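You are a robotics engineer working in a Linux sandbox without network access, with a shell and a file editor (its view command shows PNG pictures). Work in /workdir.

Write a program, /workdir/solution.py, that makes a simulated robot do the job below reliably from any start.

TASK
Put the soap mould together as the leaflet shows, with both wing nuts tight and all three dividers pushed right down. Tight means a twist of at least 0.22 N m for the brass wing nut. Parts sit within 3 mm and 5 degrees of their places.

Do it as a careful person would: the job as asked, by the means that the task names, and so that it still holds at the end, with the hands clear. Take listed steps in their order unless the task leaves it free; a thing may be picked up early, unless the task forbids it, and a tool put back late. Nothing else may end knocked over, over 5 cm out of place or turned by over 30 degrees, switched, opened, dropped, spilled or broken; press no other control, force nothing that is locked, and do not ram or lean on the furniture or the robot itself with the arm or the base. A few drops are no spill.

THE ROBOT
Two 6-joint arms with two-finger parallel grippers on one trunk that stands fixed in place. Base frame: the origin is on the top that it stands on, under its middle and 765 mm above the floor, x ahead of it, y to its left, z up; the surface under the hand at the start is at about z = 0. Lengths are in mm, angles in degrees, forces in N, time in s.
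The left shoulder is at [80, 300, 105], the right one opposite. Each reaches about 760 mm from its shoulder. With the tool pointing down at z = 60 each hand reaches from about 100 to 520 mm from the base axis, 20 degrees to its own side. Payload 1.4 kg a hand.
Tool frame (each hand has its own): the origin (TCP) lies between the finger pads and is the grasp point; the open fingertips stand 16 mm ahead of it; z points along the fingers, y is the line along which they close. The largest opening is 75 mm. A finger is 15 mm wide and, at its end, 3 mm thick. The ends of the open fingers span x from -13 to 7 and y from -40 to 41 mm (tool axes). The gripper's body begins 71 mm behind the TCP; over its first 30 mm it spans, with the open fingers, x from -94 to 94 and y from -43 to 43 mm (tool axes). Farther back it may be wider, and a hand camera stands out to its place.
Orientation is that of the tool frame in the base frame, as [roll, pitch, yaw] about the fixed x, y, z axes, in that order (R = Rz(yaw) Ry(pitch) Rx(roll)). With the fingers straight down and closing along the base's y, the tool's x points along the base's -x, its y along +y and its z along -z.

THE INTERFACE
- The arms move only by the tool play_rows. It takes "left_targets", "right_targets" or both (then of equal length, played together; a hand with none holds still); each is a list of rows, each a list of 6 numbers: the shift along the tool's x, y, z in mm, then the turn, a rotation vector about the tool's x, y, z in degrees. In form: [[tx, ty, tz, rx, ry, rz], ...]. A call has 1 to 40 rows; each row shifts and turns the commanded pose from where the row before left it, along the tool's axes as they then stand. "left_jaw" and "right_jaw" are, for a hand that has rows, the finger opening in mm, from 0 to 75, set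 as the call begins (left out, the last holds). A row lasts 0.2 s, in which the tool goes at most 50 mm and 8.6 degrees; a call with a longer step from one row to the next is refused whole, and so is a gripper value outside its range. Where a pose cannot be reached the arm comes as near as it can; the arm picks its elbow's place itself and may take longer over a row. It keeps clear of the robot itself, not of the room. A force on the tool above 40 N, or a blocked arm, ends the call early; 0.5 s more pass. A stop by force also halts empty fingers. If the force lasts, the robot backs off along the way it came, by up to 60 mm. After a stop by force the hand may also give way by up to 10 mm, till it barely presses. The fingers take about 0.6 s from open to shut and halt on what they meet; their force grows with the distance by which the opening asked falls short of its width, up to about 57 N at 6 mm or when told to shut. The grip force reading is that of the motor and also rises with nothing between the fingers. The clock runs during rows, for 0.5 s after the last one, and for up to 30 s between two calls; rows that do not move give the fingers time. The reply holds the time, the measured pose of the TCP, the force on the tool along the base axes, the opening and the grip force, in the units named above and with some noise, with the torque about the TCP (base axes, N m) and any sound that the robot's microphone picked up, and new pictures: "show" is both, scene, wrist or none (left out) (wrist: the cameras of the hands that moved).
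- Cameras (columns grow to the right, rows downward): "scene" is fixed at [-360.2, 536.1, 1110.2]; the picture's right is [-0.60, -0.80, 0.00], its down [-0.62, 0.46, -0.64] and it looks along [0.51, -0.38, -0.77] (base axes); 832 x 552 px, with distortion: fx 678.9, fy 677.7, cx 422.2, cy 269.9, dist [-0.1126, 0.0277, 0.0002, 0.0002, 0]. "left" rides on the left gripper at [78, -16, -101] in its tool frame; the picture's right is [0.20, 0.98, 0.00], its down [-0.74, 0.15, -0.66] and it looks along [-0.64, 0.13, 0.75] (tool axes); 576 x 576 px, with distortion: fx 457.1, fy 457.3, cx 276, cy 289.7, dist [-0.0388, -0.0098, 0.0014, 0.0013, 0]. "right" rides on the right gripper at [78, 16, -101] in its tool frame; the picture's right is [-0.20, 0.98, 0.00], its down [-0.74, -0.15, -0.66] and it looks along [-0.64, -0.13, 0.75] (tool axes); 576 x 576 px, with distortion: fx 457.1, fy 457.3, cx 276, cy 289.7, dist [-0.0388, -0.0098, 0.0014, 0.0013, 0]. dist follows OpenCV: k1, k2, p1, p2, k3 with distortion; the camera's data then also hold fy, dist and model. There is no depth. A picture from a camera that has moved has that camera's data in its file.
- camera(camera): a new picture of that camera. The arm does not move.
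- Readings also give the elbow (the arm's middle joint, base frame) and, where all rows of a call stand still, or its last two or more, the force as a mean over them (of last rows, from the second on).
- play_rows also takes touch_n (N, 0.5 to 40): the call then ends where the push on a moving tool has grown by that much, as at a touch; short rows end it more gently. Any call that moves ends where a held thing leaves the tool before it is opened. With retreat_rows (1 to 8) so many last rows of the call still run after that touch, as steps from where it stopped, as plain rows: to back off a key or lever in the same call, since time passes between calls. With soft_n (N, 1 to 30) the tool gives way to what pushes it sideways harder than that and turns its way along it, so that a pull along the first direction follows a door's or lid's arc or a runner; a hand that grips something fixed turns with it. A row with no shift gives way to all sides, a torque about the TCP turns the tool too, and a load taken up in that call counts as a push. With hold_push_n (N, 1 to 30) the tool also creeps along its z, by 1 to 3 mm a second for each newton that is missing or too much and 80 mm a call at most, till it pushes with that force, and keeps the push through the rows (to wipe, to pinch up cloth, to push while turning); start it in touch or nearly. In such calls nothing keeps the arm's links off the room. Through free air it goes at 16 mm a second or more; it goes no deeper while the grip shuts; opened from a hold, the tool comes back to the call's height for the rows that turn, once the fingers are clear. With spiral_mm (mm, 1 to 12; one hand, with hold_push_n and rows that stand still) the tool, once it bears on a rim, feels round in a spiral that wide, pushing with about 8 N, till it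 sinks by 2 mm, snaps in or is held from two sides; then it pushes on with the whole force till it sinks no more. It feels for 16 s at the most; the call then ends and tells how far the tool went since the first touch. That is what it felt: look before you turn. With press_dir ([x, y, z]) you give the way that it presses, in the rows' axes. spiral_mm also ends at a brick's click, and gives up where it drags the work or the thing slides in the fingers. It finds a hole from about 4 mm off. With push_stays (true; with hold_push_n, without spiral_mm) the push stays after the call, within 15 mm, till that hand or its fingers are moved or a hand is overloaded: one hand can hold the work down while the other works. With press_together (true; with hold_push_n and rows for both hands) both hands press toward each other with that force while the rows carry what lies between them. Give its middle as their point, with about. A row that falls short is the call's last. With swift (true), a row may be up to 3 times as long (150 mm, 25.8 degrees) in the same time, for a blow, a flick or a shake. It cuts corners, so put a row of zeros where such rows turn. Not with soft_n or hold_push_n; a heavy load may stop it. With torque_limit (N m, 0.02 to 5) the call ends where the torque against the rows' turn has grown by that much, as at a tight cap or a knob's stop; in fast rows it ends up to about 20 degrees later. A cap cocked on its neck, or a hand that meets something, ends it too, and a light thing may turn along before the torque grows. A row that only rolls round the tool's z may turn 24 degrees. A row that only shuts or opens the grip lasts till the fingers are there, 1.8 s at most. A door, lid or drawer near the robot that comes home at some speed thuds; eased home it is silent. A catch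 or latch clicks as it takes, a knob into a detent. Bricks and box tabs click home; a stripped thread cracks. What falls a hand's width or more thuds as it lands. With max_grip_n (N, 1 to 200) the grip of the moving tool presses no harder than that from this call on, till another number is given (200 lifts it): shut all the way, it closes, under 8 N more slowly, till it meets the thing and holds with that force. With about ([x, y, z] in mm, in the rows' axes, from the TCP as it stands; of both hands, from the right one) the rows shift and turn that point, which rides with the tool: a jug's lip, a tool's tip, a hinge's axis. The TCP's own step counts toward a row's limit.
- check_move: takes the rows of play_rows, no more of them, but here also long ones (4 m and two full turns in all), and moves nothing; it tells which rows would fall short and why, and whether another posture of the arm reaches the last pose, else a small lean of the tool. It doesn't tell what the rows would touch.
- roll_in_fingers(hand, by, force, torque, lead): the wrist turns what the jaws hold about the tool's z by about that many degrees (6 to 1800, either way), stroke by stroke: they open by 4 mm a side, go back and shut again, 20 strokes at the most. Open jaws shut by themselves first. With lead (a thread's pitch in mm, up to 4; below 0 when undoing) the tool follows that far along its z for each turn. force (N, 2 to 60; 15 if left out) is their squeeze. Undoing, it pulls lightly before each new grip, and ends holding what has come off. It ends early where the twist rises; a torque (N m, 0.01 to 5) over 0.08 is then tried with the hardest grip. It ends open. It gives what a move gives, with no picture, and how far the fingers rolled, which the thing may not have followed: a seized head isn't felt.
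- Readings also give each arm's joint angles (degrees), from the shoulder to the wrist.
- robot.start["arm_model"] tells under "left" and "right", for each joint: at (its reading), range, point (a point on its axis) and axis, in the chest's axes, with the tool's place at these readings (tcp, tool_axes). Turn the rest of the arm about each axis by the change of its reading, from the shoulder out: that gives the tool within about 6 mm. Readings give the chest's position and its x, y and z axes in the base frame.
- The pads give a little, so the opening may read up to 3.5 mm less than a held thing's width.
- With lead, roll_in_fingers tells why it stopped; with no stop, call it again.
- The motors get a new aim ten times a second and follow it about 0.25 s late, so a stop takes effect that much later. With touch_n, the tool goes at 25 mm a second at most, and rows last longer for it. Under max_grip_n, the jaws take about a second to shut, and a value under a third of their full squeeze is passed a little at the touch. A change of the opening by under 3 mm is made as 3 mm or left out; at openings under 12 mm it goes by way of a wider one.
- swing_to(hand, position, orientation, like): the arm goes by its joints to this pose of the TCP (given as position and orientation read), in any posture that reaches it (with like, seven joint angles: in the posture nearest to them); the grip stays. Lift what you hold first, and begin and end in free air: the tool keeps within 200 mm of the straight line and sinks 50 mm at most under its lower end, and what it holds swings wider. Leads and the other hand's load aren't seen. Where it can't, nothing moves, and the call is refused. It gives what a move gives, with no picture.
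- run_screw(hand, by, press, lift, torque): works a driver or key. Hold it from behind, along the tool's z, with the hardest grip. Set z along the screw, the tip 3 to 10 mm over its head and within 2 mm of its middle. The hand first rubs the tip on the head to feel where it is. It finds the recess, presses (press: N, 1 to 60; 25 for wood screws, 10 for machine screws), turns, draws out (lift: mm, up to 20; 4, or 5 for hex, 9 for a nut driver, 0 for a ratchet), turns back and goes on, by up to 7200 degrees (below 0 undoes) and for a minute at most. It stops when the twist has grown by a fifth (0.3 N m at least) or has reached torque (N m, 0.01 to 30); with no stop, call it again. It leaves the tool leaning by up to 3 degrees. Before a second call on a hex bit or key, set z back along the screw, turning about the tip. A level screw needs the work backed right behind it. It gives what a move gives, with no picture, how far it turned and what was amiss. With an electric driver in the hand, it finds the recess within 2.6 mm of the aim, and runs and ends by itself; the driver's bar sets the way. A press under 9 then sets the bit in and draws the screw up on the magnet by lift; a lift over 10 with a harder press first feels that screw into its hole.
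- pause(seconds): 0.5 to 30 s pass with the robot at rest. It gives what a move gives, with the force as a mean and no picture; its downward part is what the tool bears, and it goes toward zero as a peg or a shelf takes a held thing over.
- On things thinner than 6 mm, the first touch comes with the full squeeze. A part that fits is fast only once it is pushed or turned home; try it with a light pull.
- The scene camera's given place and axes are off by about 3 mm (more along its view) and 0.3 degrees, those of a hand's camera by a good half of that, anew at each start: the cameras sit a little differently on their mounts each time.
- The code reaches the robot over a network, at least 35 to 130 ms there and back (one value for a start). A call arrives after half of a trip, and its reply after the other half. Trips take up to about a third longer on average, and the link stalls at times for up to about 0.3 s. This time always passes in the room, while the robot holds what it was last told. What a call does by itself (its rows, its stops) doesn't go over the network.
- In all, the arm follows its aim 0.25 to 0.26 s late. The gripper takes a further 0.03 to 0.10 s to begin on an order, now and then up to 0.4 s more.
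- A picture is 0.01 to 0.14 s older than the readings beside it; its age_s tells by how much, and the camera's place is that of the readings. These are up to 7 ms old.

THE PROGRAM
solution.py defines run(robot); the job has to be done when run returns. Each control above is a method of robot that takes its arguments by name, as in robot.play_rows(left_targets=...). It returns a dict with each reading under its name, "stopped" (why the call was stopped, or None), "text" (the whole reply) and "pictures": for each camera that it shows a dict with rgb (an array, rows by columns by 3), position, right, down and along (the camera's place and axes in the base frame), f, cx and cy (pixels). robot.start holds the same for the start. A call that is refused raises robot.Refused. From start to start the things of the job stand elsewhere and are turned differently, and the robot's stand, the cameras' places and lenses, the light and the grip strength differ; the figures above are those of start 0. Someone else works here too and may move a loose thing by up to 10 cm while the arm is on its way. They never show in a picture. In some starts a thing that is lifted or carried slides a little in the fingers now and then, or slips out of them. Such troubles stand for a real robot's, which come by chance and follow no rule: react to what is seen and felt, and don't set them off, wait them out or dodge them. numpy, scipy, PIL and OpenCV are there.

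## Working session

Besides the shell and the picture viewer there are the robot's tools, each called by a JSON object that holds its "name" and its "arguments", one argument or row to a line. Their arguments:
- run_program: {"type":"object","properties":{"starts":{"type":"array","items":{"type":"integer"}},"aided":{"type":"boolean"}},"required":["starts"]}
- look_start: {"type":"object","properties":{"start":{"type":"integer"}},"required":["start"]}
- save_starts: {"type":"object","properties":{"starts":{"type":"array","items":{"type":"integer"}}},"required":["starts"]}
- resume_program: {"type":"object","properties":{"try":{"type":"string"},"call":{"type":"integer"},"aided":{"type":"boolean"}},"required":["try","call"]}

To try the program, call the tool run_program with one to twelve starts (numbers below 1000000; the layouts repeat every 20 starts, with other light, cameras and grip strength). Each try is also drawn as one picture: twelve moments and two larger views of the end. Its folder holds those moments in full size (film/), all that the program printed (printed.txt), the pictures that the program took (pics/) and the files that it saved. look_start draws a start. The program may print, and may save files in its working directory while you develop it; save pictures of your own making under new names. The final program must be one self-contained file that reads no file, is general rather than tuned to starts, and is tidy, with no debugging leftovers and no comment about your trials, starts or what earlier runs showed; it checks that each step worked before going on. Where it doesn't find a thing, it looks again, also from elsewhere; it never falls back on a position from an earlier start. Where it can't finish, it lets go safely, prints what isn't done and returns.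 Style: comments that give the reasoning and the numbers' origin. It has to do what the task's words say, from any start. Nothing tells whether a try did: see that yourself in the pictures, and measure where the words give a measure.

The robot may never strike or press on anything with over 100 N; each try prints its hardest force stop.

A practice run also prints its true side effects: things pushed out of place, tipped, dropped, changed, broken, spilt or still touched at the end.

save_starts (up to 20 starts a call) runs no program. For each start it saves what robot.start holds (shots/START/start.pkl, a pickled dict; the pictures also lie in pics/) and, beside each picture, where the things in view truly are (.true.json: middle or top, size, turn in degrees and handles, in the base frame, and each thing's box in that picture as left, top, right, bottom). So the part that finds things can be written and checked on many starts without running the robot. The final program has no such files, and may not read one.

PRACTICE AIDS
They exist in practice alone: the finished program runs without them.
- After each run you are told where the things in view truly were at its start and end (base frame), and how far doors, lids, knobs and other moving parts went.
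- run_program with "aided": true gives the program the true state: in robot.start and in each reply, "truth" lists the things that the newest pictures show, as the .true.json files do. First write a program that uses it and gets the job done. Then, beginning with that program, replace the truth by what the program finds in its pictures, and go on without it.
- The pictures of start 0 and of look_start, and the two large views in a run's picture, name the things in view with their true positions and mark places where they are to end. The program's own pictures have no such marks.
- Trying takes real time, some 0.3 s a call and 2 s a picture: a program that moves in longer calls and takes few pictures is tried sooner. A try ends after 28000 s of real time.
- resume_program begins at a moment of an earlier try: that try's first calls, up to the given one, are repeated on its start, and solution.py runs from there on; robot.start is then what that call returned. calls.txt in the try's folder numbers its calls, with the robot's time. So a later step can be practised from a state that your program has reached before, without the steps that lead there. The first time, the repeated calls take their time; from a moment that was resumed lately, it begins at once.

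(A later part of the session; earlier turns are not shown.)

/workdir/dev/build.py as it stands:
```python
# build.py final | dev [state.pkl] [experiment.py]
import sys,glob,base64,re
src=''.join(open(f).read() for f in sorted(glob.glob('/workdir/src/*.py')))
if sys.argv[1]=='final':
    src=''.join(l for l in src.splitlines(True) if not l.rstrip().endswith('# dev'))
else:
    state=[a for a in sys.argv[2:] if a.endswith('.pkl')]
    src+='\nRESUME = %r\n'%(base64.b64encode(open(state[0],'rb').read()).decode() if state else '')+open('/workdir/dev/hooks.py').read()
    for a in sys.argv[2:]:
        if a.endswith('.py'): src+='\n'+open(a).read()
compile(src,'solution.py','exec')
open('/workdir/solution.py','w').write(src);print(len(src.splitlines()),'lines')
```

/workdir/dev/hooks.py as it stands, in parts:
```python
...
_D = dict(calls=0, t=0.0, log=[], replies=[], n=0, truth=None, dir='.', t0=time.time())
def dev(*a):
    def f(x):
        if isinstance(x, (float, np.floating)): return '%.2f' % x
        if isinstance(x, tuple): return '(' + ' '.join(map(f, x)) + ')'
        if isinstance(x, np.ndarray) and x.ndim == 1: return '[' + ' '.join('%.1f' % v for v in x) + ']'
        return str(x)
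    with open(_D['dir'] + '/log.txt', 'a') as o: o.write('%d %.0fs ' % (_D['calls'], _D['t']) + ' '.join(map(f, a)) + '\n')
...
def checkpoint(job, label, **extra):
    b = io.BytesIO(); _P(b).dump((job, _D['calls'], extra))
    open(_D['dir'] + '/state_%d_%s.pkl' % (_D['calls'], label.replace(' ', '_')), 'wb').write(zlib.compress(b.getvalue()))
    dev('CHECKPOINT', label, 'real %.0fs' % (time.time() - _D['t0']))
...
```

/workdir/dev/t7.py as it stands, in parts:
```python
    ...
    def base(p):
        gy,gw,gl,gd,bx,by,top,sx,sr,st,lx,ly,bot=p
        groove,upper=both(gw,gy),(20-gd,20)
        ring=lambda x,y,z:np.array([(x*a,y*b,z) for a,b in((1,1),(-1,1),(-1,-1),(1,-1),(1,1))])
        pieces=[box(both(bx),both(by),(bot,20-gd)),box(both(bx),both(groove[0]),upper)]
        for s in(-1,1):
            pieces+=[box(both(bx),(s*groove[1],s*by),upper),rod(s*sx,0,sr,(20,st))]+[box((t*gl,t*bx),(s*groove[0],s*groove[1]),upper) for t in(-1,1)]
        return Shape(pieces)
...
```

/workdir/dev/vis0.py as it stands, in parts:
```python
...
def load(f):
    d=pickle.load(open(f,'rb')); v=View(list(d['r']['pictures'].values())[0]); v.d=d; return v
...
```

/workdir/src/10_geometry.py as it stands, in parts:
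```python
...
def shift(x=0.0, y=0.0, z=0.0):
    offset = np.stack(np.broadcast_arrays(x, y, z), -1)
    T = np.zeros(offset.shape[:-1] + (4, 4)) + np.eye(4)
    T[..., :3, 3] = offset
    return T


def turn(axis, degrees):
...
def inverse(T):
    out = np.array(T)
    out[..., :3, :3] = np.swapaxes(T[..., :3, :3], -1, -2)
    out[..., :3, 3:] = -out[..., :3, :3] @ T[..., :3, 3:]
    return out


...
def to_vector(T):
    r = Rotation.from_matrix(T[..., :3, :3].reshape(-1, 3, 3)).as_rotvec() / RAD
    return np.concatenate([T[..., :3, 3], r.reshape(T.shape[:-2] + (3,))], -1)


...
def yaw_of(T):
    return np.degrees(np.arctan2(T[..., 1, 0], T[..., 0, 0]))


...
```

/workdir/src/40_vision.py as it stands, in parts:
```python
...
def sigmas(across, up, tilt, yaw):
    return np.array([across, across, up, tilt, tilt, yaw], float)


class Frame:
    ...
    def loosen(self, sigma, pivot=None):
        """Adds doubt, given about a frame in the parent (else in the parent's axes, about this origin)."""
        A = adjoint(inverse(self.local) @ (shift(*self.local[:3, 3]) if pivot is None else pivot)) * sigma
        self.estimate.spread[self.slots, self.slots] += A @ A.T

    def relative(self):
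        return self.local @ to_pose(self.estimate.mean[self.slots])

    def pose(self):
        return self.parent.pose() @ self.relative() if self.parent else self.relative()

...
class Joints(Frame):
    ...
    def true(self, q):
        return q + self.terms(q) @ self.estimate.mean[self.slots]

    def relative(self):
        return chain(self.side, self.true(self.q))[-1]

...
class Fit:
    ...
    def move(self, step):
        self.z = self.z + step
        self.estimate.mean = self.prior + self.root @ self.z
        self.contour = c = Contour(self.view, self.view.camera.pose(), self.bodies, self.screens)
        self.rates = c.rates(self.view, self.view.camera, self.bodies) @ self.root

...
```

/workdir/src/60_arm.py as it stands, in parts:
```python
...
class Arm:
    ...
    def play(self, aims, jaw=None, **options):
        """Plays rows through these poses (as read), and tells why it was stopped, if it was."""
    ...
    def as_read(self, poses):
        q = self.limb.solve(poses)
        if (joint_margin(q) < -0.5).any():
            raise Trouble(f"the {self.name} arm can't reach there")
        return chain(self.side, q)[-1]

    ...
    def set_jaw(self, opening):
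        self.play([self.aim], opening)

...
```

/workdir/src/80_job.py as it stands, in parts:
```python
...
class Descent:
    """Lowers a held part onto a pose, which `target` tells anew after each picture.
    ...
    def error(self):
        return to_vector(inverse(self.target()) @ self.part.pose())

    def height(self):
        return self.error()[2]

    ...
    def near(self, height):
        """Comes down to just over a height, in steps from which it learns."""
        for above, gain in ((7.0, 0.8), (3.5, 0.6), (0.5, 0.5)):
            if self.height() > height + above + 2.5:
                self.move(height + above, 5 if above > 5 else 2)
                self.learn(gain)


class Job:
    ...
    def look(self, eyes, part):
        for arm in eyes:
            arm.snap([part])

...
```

```bash
cd /workdir; grep -v " see " runs/013_start0/log.txt | cut -c1-130
```

```text
305 506s    move 24.00 [-0.3 0.4 24.2 -0.0 0.0 0.2] [0.3 0.9 1.2] [0.0 0.0 0.0 0.0 0.0 0.0]
306 507s    move 20.50 [-0.6 0.0 20.4 -0.0 0.0 0.2] [1.9 0.7 0.8] [0.2 -0.3 0.0 0.0 -0.0 -0.2]
307 508s    move 17.50 [-0.7 0.5 17.0 -0.1 0.0 0.2] [1.2 1.0 1.5] [0.6 -0.3 0.0 0.0 -0.0 -0.3]
308 509s    move 13 [-0.3 0.9 13.1 0.1 0.1 -0.2] [1.2 0.4 1.4] [0.9 -0.6 0.0 0.1 -0.0 -0.4]
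309 510s    move 11 [-0.1 1.3 11.9 0.1 0.0 -0.1] [-0.1 -0.2 1.6] [0.9 -0.6 0.0 0.1 -0.0 -0.4]
310 511s    move 9 [-0.3 1.3 8.6 0.3 0.0 -0.1] [1.2 0.5 2.0] [0.9 -0.6 0.0 0.1 -0.0 -0.4]
311 512s    move 7 [-0.6 1.7 8.3 0.2 -0.0 -0.1] [2.2 1.2 3.4] [0.9 -0.6 0.0 0.1 -0.0 -0.4]
312 513s    move 5 [-0.5 1.4 7.9 0.3 -0.1 -0.1] [2.8 2.1 9.2] [0.9 -0.6 0.0 0.1 -0.0 -0.4]
313 514s    move 3 [-0.3 1.0 7.4 0.4 -0.3 -0.2] [2.8 2.0 15.0] [0.9 -0.6 0.0 0.1 -0.0 -0.4]
314 514s on [-0.2 0.6 7.9 0.3 -0.2 -0.1]
315 517s    move 4.90 [-0.3 -0.1 7.8 0.2 -0.1 0.3] [1.5 1.4 12.1] [0.9 -0.6 0.0 0.1 -0.0 -0.4]
315 517s torque [-1.0 -8.0 2.0]
316 519s    move 4.79 [0.1 -0.6 7.9 0.7 -0.3 0.7] [-3.1 -2.9 5.6] [0.9 -0.6 0.0 0.1 -0.0 -0.4]
316 519s torque [13.0 -17.0 6.0]
317 521s    move 4.89 [0.1 -0.7 7.6 0.4 0.3 0.5] [-3.4 -1.9 5.6] [0.9 -0.6 0.0 0.1 -0.0 -0.4]
317 521s torque [-1.0 -16.0 2.0]
318 523s    move 4.56 [0.8 -1.5 7.0 -0.1 0.4 0.5] [-2.9 -3.3 6.5] [0.9 -0.6 0.0 0.1 -0.0 -0.4]
318 523s torque [17.0 -49.0 4.0]
319 523s turned [0.2 -1.2 7.8 0.1 0.2 0.4]
320 525s    move 12.84 [0.1 -1.1 10.2 0.4 0.2 0.4] [-4.1 -3.9 -7.3] [0.9 -0.6 0.0 0.1 -0.0 -0.4]
320 525s pulled [0.1 -1.1 10.2 0.4 0.2 0.4]
321 526s    move 8.17 [-0.6 -0.6 8.5 0.4 0.4 0.2] [4.0 1.9 4.5] [0.9 -0.6 0.0 0.1 -0.0 -0.4]
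323 527s released [0.4 0.7 7.9 0.6 -0.7 -178.7]
325 535s regrip 44.40
326 535s now [0.4 2.3 5.9 0.2 0.1 0.3]
327 538s    move 2.95 [-0.6 2.0 5.3 0.7 -0.0 0.6] [1.4 0.3 6.8] [0.9 -0.6 0.0 0.1 -0.0 -0.4]
327 538s torque [0.0 17.0 9.0]
328 540s    move 2.32 [-0.5 0.8 5.2 1.3 0.1 0.6] [4.1 1.3 12.4] [0.9 -0.6 0.0 0.1 -0.0 -0.4]
328 540s torque [6.0 5.0 9.0]
329 542s    move 2.19 [0.0 0.6 4.7 0.9 0.2 0.9] [1.8 -0.4 8.7] [0.9 -0.6 0.0 0.1 -0.0 -0.4]
329 542s torque [0.0 -14.0 6.0]
330 545s    move 1.72 [1.0 -0.3 4.2 0.6 0.5 0.5] [2.9 -0.9 11.2] [0.9 -0.6 0.0 0.1 -0.0 -0.4]
330 545s torque [13.0 -12.0 3.0]
331 545s turned [0.0 -0.2 6.9 0.7 0.3 0.7]
333 546s released [0.0 0.2 7.0 0.6 -1.2 -178.1]
335 554s regrip 44.40
336 554s now [0.4 2.5 5.3 0.1 0.3 0.8]
337 557s    move 2.31 [-0.3 1.4 5.0 0.5 -0.2 0.5] [4.3 -0.9 9.7] [0.9 -0.6 0.0 0.1 -0.0 -0.4]
337 557s torque [35.0 61.0 8.0]
338 560s    move 2.02 [-0.1 0.5 5.0 0.7 -0.3 0.7] [-0.7 -1.0 5.0] [0.9 -0.6 0.0 0.1 -0.0 -0.4]
338 560s torque [23.0 -6.0 6.0]
339 562s    move 1.97 [0.6 -0.2 4.7 0.9 0.1 0.8] [4.1 0.9 10.5] [0.9 -0.6 0.0 0.1 -0.0 -0.4]
339 562s torque [-12.0 12.0 8.0]
340 564s    move 1.74 [1.7 -0.4 4.5 0.5 0.4 0.2] [4.7 -2.3 9.8] [0.9 -0.6 0.0 0.1 -0.0 -0.4]
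340 564s torque [-9.0 63.0 8.0]
341 564s turned [0.3 -0.1 6.2 0.6 0.3 0.5]
343 566s released [-0.1 0.1 6.3 0.2 -1.2 -178.3]
345 574s regrip 44.40
346 574s now [0.3 2.2 5.0 0.5 0.3 0.6]
347 577s    move 2.03 [-0.9 2.6 4.7 0.9 -0.1 0.7] [-2.5 -3.6 0.9] [0.9 -0.6 0.0 0.1 -0.0 -0.4]
347 577s torque [23.0 28.0 10.0]
348 579s    move 1.74 [-0.9 1.5 4.4 1.2 -0.0 0.4] [-1.7 -3.1 2.5] [0.9 -0.6 0.0 0.1 -0.0 -0.4]
348 579s torque [12.0 -2.0 10.0]
349 582s    move 1.42 [-0.2 0.8 4.2 1.6 0.3 0.6] [-1.8 -3.3 4.0] [0.9 -0.6 0.0 0.1 -0.0 -0.4]
349 582s torque [-4.0 1.0 10.0]
350 584s    move 1.22 [1.0 0.5 3.8 0.7 0.6 0.4] [4.4 0.4 10.2] [0.9 -0.6 0.0 0.1 -0.0 -0.4]
350 584s torque [1.0 -1.0 5.0]
351 584s turned [0.3 -0.3 5.7 0.7 0.6 0.4]
352 586s    move 10.70 [0.5 -0.6 9.4 0.7 0.3 0.3] [-4.8 -5.0 -9.0] [0.9 -0.6 0.0 0.1 -0.0 -0.4]
352 586s pulled [0.5 -0.6 9.4 0.7 0.3 0.3]
353 587s    move 7.42 [0.7 -0.3 7.4 0.8 0.3 0.2] [1.2 -0.3 -2.1] [0.9 -0.6 0.0 0.1 -0.0 -0.4]
355 588s released [-0.6 0.6 6.1 0.3 -1.4 -178.5]
357 596s regrip 44.40
358 596s now [0.2 1.8 4.8 0.5 0.6 0.5]
358 596s END real 294s
```

```bash
cd /workdir
cat > dev/x4.py <<'E'
def experiment(job, arm, seat):
    part, world = arm.load, job.world
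    eyes = [arm, arm.other]
    d = Descent(arm, lambda: world.base.pose() @ seat)
    d.near(17)
    d.move(10, 2); d.move(4, 2)
    h = d.height(); rel = part.relative()
    dev("on", d.error())
    def tool(a, h): return world.base.pose() @ seat @ shift(z=h) @ turn(Z, -np.asarray(a, float)) @ inverse(rel)
    def angle(): return -yaw_of(inverse(world.base.pose() @ seat) @ arm.pose() @ rel)
    def tr():
        t = [x for x in _D['truth'] if x['name'] in ('soap mould base', 'brass wing nut')]
        dev('truth', [(x.get('middle'), x.get('turn', x.get('turned'))) for x in t])
    h = 8
    for stroke in range(20):
        a = np.linspace(0, 180, 23)[1:]
        stopped = arm.play(arm.as_read(tool(a, h - 2.5)), torque_limit=0.2)
        dev('stroke', stroke, stopped, angle(), d.height(), arm.limb.force, arm.limb.torque * 100)
        if stopped: break
        h -= 0.625
        arm.play([arm.aim] * 3 + list(arm.as_read(tool(np.linspace(180, 0, 13)[1:], h))), 66, swift=True)
        dev('back', d.error())
        arm.set_jaw(0)
        dev("regrip", arm.limb.opening)
    checkpoint(job, 'snug', arm=arm, seat=seat)
    job.look(eyes[:1], part); tr()
    dev('snug', d.error(), angle())
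    a = angle()
    for i in range(22):
        a += 2
        arm.play(arm.as_read(tool([a], h - 1)))
        dev('step', a, angle(), arm.limb.force, arm.limb.torque * 100)
        if i % 4 == 3:
            world.base.loosen(sigmas(1, 0, 0, 1)); part.loosen(sigmas(.3, .3, .3, 2))
            job.look(eyes[:1], part); tr(); dev('   seen', d.error(), to_vector(world.base.pose()))
        if abs(arm.limb.torque[2]) > 1.3: break
E
python3 dev/build.py dev runs/012_start0/state_304_nuthover.pkl dev/x4.py; python3 -c "
import json;print(json.load(open('/workdir/shots/0/pics/000_scene.true.json'))['things'][0])"
```

```text
1958 lines
{'name': 'soap mould base', 'centre': [294.0, 11.0, 46.0], 'size': [280.0, 170.0, 92.0], 'yaw': -87.0, 'tilt': 0, 'foot_top_z': [0.0, 92.0], 'box': [357, 238, 515, 362]}
```

{"name": "resume_program", "arguments": {
  "try": "012_start0",
  "call": 304,
  "aided": true
}}

```text
start 0: the program ran to its end; ended at 661 s after 67 calls; force stops 0; side effects: mould end is still touched; mould nut is still touched; picture: runs/014_start0/film.png
truly, at the start (base frame, mm): soap mould base middle [294.0, 11.0, 46.0], turned -87.0 degrees; soap mould side middle [306.0, 361.0, 38.0], turned 3.0 degrees; soap mould end middle [375.0, -204.0, 36.0], turned -87.0 degrees; short soap divider middle [282.0, -349.0, 42.0], turned 3.0 degrees; soap mould side middle [310.0, 292.0, 38.0], turned 3.0 degrees; soap mould end middle [378.0, -274.0, 36.0], turned -87.0 degrees; short soap divider middle [407.0, -342.0, 42.0], turned 3.0 degrees; long soap divider middle [313.0, 222.0, 42.0], turned 3.0 degrees; brass wing nut middle [224.0, -171.0, 16.0], turned 41.0 degrees; brass wing nut middle [235.0, -241.0, 17.0], turned -167.0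 degrees; right soap mould parts board middle [338.0, -268.0, 12.0], turned -87.0 degrees; left soap mould parts board middle [309.0, 292.0, 12.0], turned -87.0 degrees; soap mould leaflet middle [564.0, 24.0, 133.0], turned -86.0 degrees
truly, at the end (base frame, mm): soap mould base middle [292.0, 10.0, 48.0], turned -88.0 degrees; soap mould side middle [241.0, 9.0, 48.0], turned -88.0 degrees; soap mould end middle [288.0, 123.0, 48.0], turned 92.0 degrees; short soap divider middle [282.0, -349.0, 42.0], turned 3.0 degrees; soap mould side middle [343.0, 13.0, 48.0], turned -88.0 degrees; soap mould end middle [296.0, -101.0, 51.0], turned -88.0 degrees; short soap divider middle [406.0, -342.0, 42.0], turned 3.0 degrees; long soap divider middle [313.0, 222.0, 42.0], turned 3.0 degrees; brass wing nut middle [223.0, -171.0, 16.0], turned 41.0 degrees; brass wing nut middle [297.0, -111.0, 91.0], turned -81.0 degrees; right soap mould parts board middle [337.0, -268.0, 12.0], turned -87.0 degrees; soap mould leaflet middle [564.0, 24.0, 133.0], turned -86.0 degrees; left soap mould parts board middle [309.0, 292.0, 12.0], turned -87.0 degrees
```

```bash
cd /workdir; grep -v " see " runs/014_start0/log.txt | cut -c1-150
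```

```text
305 506s    move 24.00 [-0.2 0.5 24.5 -0.0 0.0 0.1] [0.3 -0.6 0.7] [0.0 0.0 0.0 0.0 0.0 0.0]
306 507s    move 20.50 [-0.4 0.4 20.1 -0.0 0.0 0.2] [1.5 -0.9 1.8] [0.2 -0.4 0.0 0.0 -0.0 -0.1]
307 508s    move 17.50 [-0.1 0.9 17.6 -0.0 0.0 0.2] [0.5 -0.4 1.1] [0.5 -0.6 0.0 0.0 -0.0 -0.2]
308 509s    move 10 [-0.7 0.5 9.6 0.2 0.1 0.1] [1.3 0.1 1.9] [0.5 -1.1 0.0 0.0 -0.0 -0.3]
309 510s    move 4 [-0.3 0.7 7.7 0.3 0.0 0.0] [2.2 2.7 11.9] [0.5 -1.1 0.0 0.0 -0.0 -0.3]
309 510s on [-0.3 0.7 7.7 0.3 0.0 0.0]
310 516s stroke 0 None 179.12 6.93 [3.8 0.2 9.9] [1.0 -12.0 6.0]
311 520s back [0.7 1.9 6.2 0.2 -0.1 -0.0]
312 521s regrip 44.40
313 527s stroke 1 None 178.98 5.40 [-1.2 -1.6 5.4] [0.0 -18.0 7.0]
314 531s back [0.7 2.2 5.3 0.3 0.0 0.0]
315 532s regrip 44.40
316 539s stroke 2 None 179.30 3.87 [0.2 -0.8 3.1] [18.0 -66.0 9.0]
317 543s back [0.7 1.3 4.5 0.2 -0.1 -0.1]
318 544s regrip 44.40
319 550s stroke 3 None 179.09 3.79 [0.4 0.3 5.9] [20.0 -49.0 8.0]
320 554s back [0.1 0.9 3.6 0.1 0.2 -0.1]
321 556s regrip 44.40
322 562s stroke 4 None 178.95 3.16 [2.0 0.5 4.6] [1.0 -34.0 10.0]
323 566s back [1.7 0.9 2.7 -0.0 -0.1 -0.2]
324 567s regrip 44.40
325 573s stroke 5 None 179.37 1.92 [3.6 1.3 5.5] [4.0 -10.0 7.0]
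326 577s back [1.8 1.0 2.6 0.4 -0.1 -0.1]
327 579s regrip 44.40
328 585s stroke 6 None 179.17 1.14 [3.7 1.9 7.7] [-5.0 -4.0 6.0]
329 588s back [1.4 0.1 1.3 0.1 0.0 0.0]
330 590s regrip 44.40
331 595s stroke 7 None 178.97 0.35 [3.9 2.6 7.5] [-9.0 -7.0 10.0]
332 599s back [2.0 0.1 0.2 0.2 -0.1 0.0]
333 601s regrip 44.40
334 606s stroke 8 None 178.97 -1.26 [1.3 1.8 0.5] [6.0 -44.0 10.0]
335 610s back [1.5 0.5 -0.5 0.1 -0.1 0.0]
336 611s regrip 44.40
337 617s stroke 9 None 179.17 -2.06 [-2.5 -2.3 0.9] [-9.0 2.0 8.0]
338 621s back [1.0 0.2 -1.4 0.3 0.0 0.2]
339 622s regrip 44.40
340 628s stroke 10 None 179.17 -2.85 [2.9 2.3 2.7] [-10.0 13.0 7.0]
341 631s back [1.3 0.3 -2.3 0.3 0.1 0.1]
342 633s regrip 44.10
343 636s STOPPED stopped in row 10 (right hand): the torque grew by the amount asked; the commanded pose is now the measured one
343 636s stroke 11 stopped in row 10 (right hand): the torque grew by the amount asked; the commanded pose is now the measured one 62.81 -2.53 [1.2 0.
343 636s CHECKPOINT snug real 249s
344 636s truth [(None, None), (None, None), (None, None)]
344 636s snug [-0.9 0.5 -1.9 0.1 0.2 -63.5] 63.54
345 638s step 65.54 64.36 [-0.3 -1.4 -4.3] [14.0 18.0 14.0]
346 639s step 67.54 66.09 [-3.8 -3.4 -6.6] [16.0 8.0 9.0]
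347 640s step 69.54 67.71 [-1.1 -2.0 -3.3] [18.0 8.0 13.0]
348 640s step 71.54 70.02 [-1.7 -0.9 -4.1] [20.0 11.0 13.0]
349 640s truth [(None, None), (None, None), (None, None)]
349 640s    seen [-1.2 -0.0 -2.1 0.1 0.3 -69.5] [299.7 11.5 -0.3 -0.0 0.0 93.0]
350 642s step 73.54 71.96 [-3.4 -3.0 -5.4] [23.0 16.0 13.0]
351 643s step 75.54 73.86 [4.0 0.8 -2.1] [34.0 19.0 13.0]
352 644s step 77.54 75.77 [1.1 -0.5 -3.8] [25.0 22.0 15.0]
353 645s step 79.54 78.09 [3.9 1.1 -2.3] [27.0 16.0 14.0]
354 645s truth [(None, None), (None, None), (None, None)]
354 645s    seen [-1.3 0.1 -2.3 -0.3 0.6 -78.0] [298.5 11.4 -0.1 -0.1 0.0 92.9]
355 647s step 81.54 80.11 [5.0 3.4 -3.3] [16.0 17.0 7.0]
356 648s step 83.54 82.13 [3.0 1.4 -3.3] [16.0 6.0 12.0]
357 649s step 85.54 83.74 [5.9 3.4 -2.0] [22.0 14.0 13.0]
358 649s step 87.54 86.08 [0.3 -1.7 -4.1] [39.0 16.0 15.0]
359 649s truth [(None, None), (None, None), (None, None)]
359 649s    seen [-1.4 0.3 -2.5 -0.2 0.6 -85.7] [297.8 11.2 0.1 -0.2 0.1 92.6]
360 652s step 89.54 87.88 [-2.5 -2.7 -5.4] [29.0 14.0 13.0]
361 653s step 91.54 90.13 [-5.6 -5.2 -7.9] [33.0 11.0 12.0]
362 654s step 93.54 91.94 [-2.4 -3.9 -6.0] [32.0 0.0 15.0]
363 654s step 95.54 93.55 [3.1 2.0 -3.2] [30.0 13.0 14.0]
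364 654s truth [(None, None), (None, None), (None, None)]
364 654s    seen [-1.9 0.5 -1.8 -0.4 0.6 -93.4] [298.1 11.7 0.4 -0.3 0.1 92.4]
365 656s step 97.54 95.99 [-3.0 -3.1 -6.6] [11.0 5.0 13.0]
366 657s step 99.54 98.21 [-4.1 -4.6 -8.2] [15.0 4.0 14.0]
367 658s step 101.54 99.71 [4.0 2.2 -1.1] [52.0 7.0 10.0]
368 658s step 103.54 101.75 [-3.7 -2.8 -5.8] [28.0 8.0 12.0]
369 658s truth [(None, None), (None, None), (None, None)]
369 658s    seen [-1.8 0.7 -1.7 -0.4 0.2 -101.7] [297.7 11.9 0.5 -0.3 0.2 92.4]
370 661s step 105.54 103.70 [3.1 1.3 -3.2] [30.0 6.0 14.0]
371 661s step 107.54 105.82 [0.2 -0.1 -4.5] [16.0 9.0 13.0]
371 661s END real 322s
```

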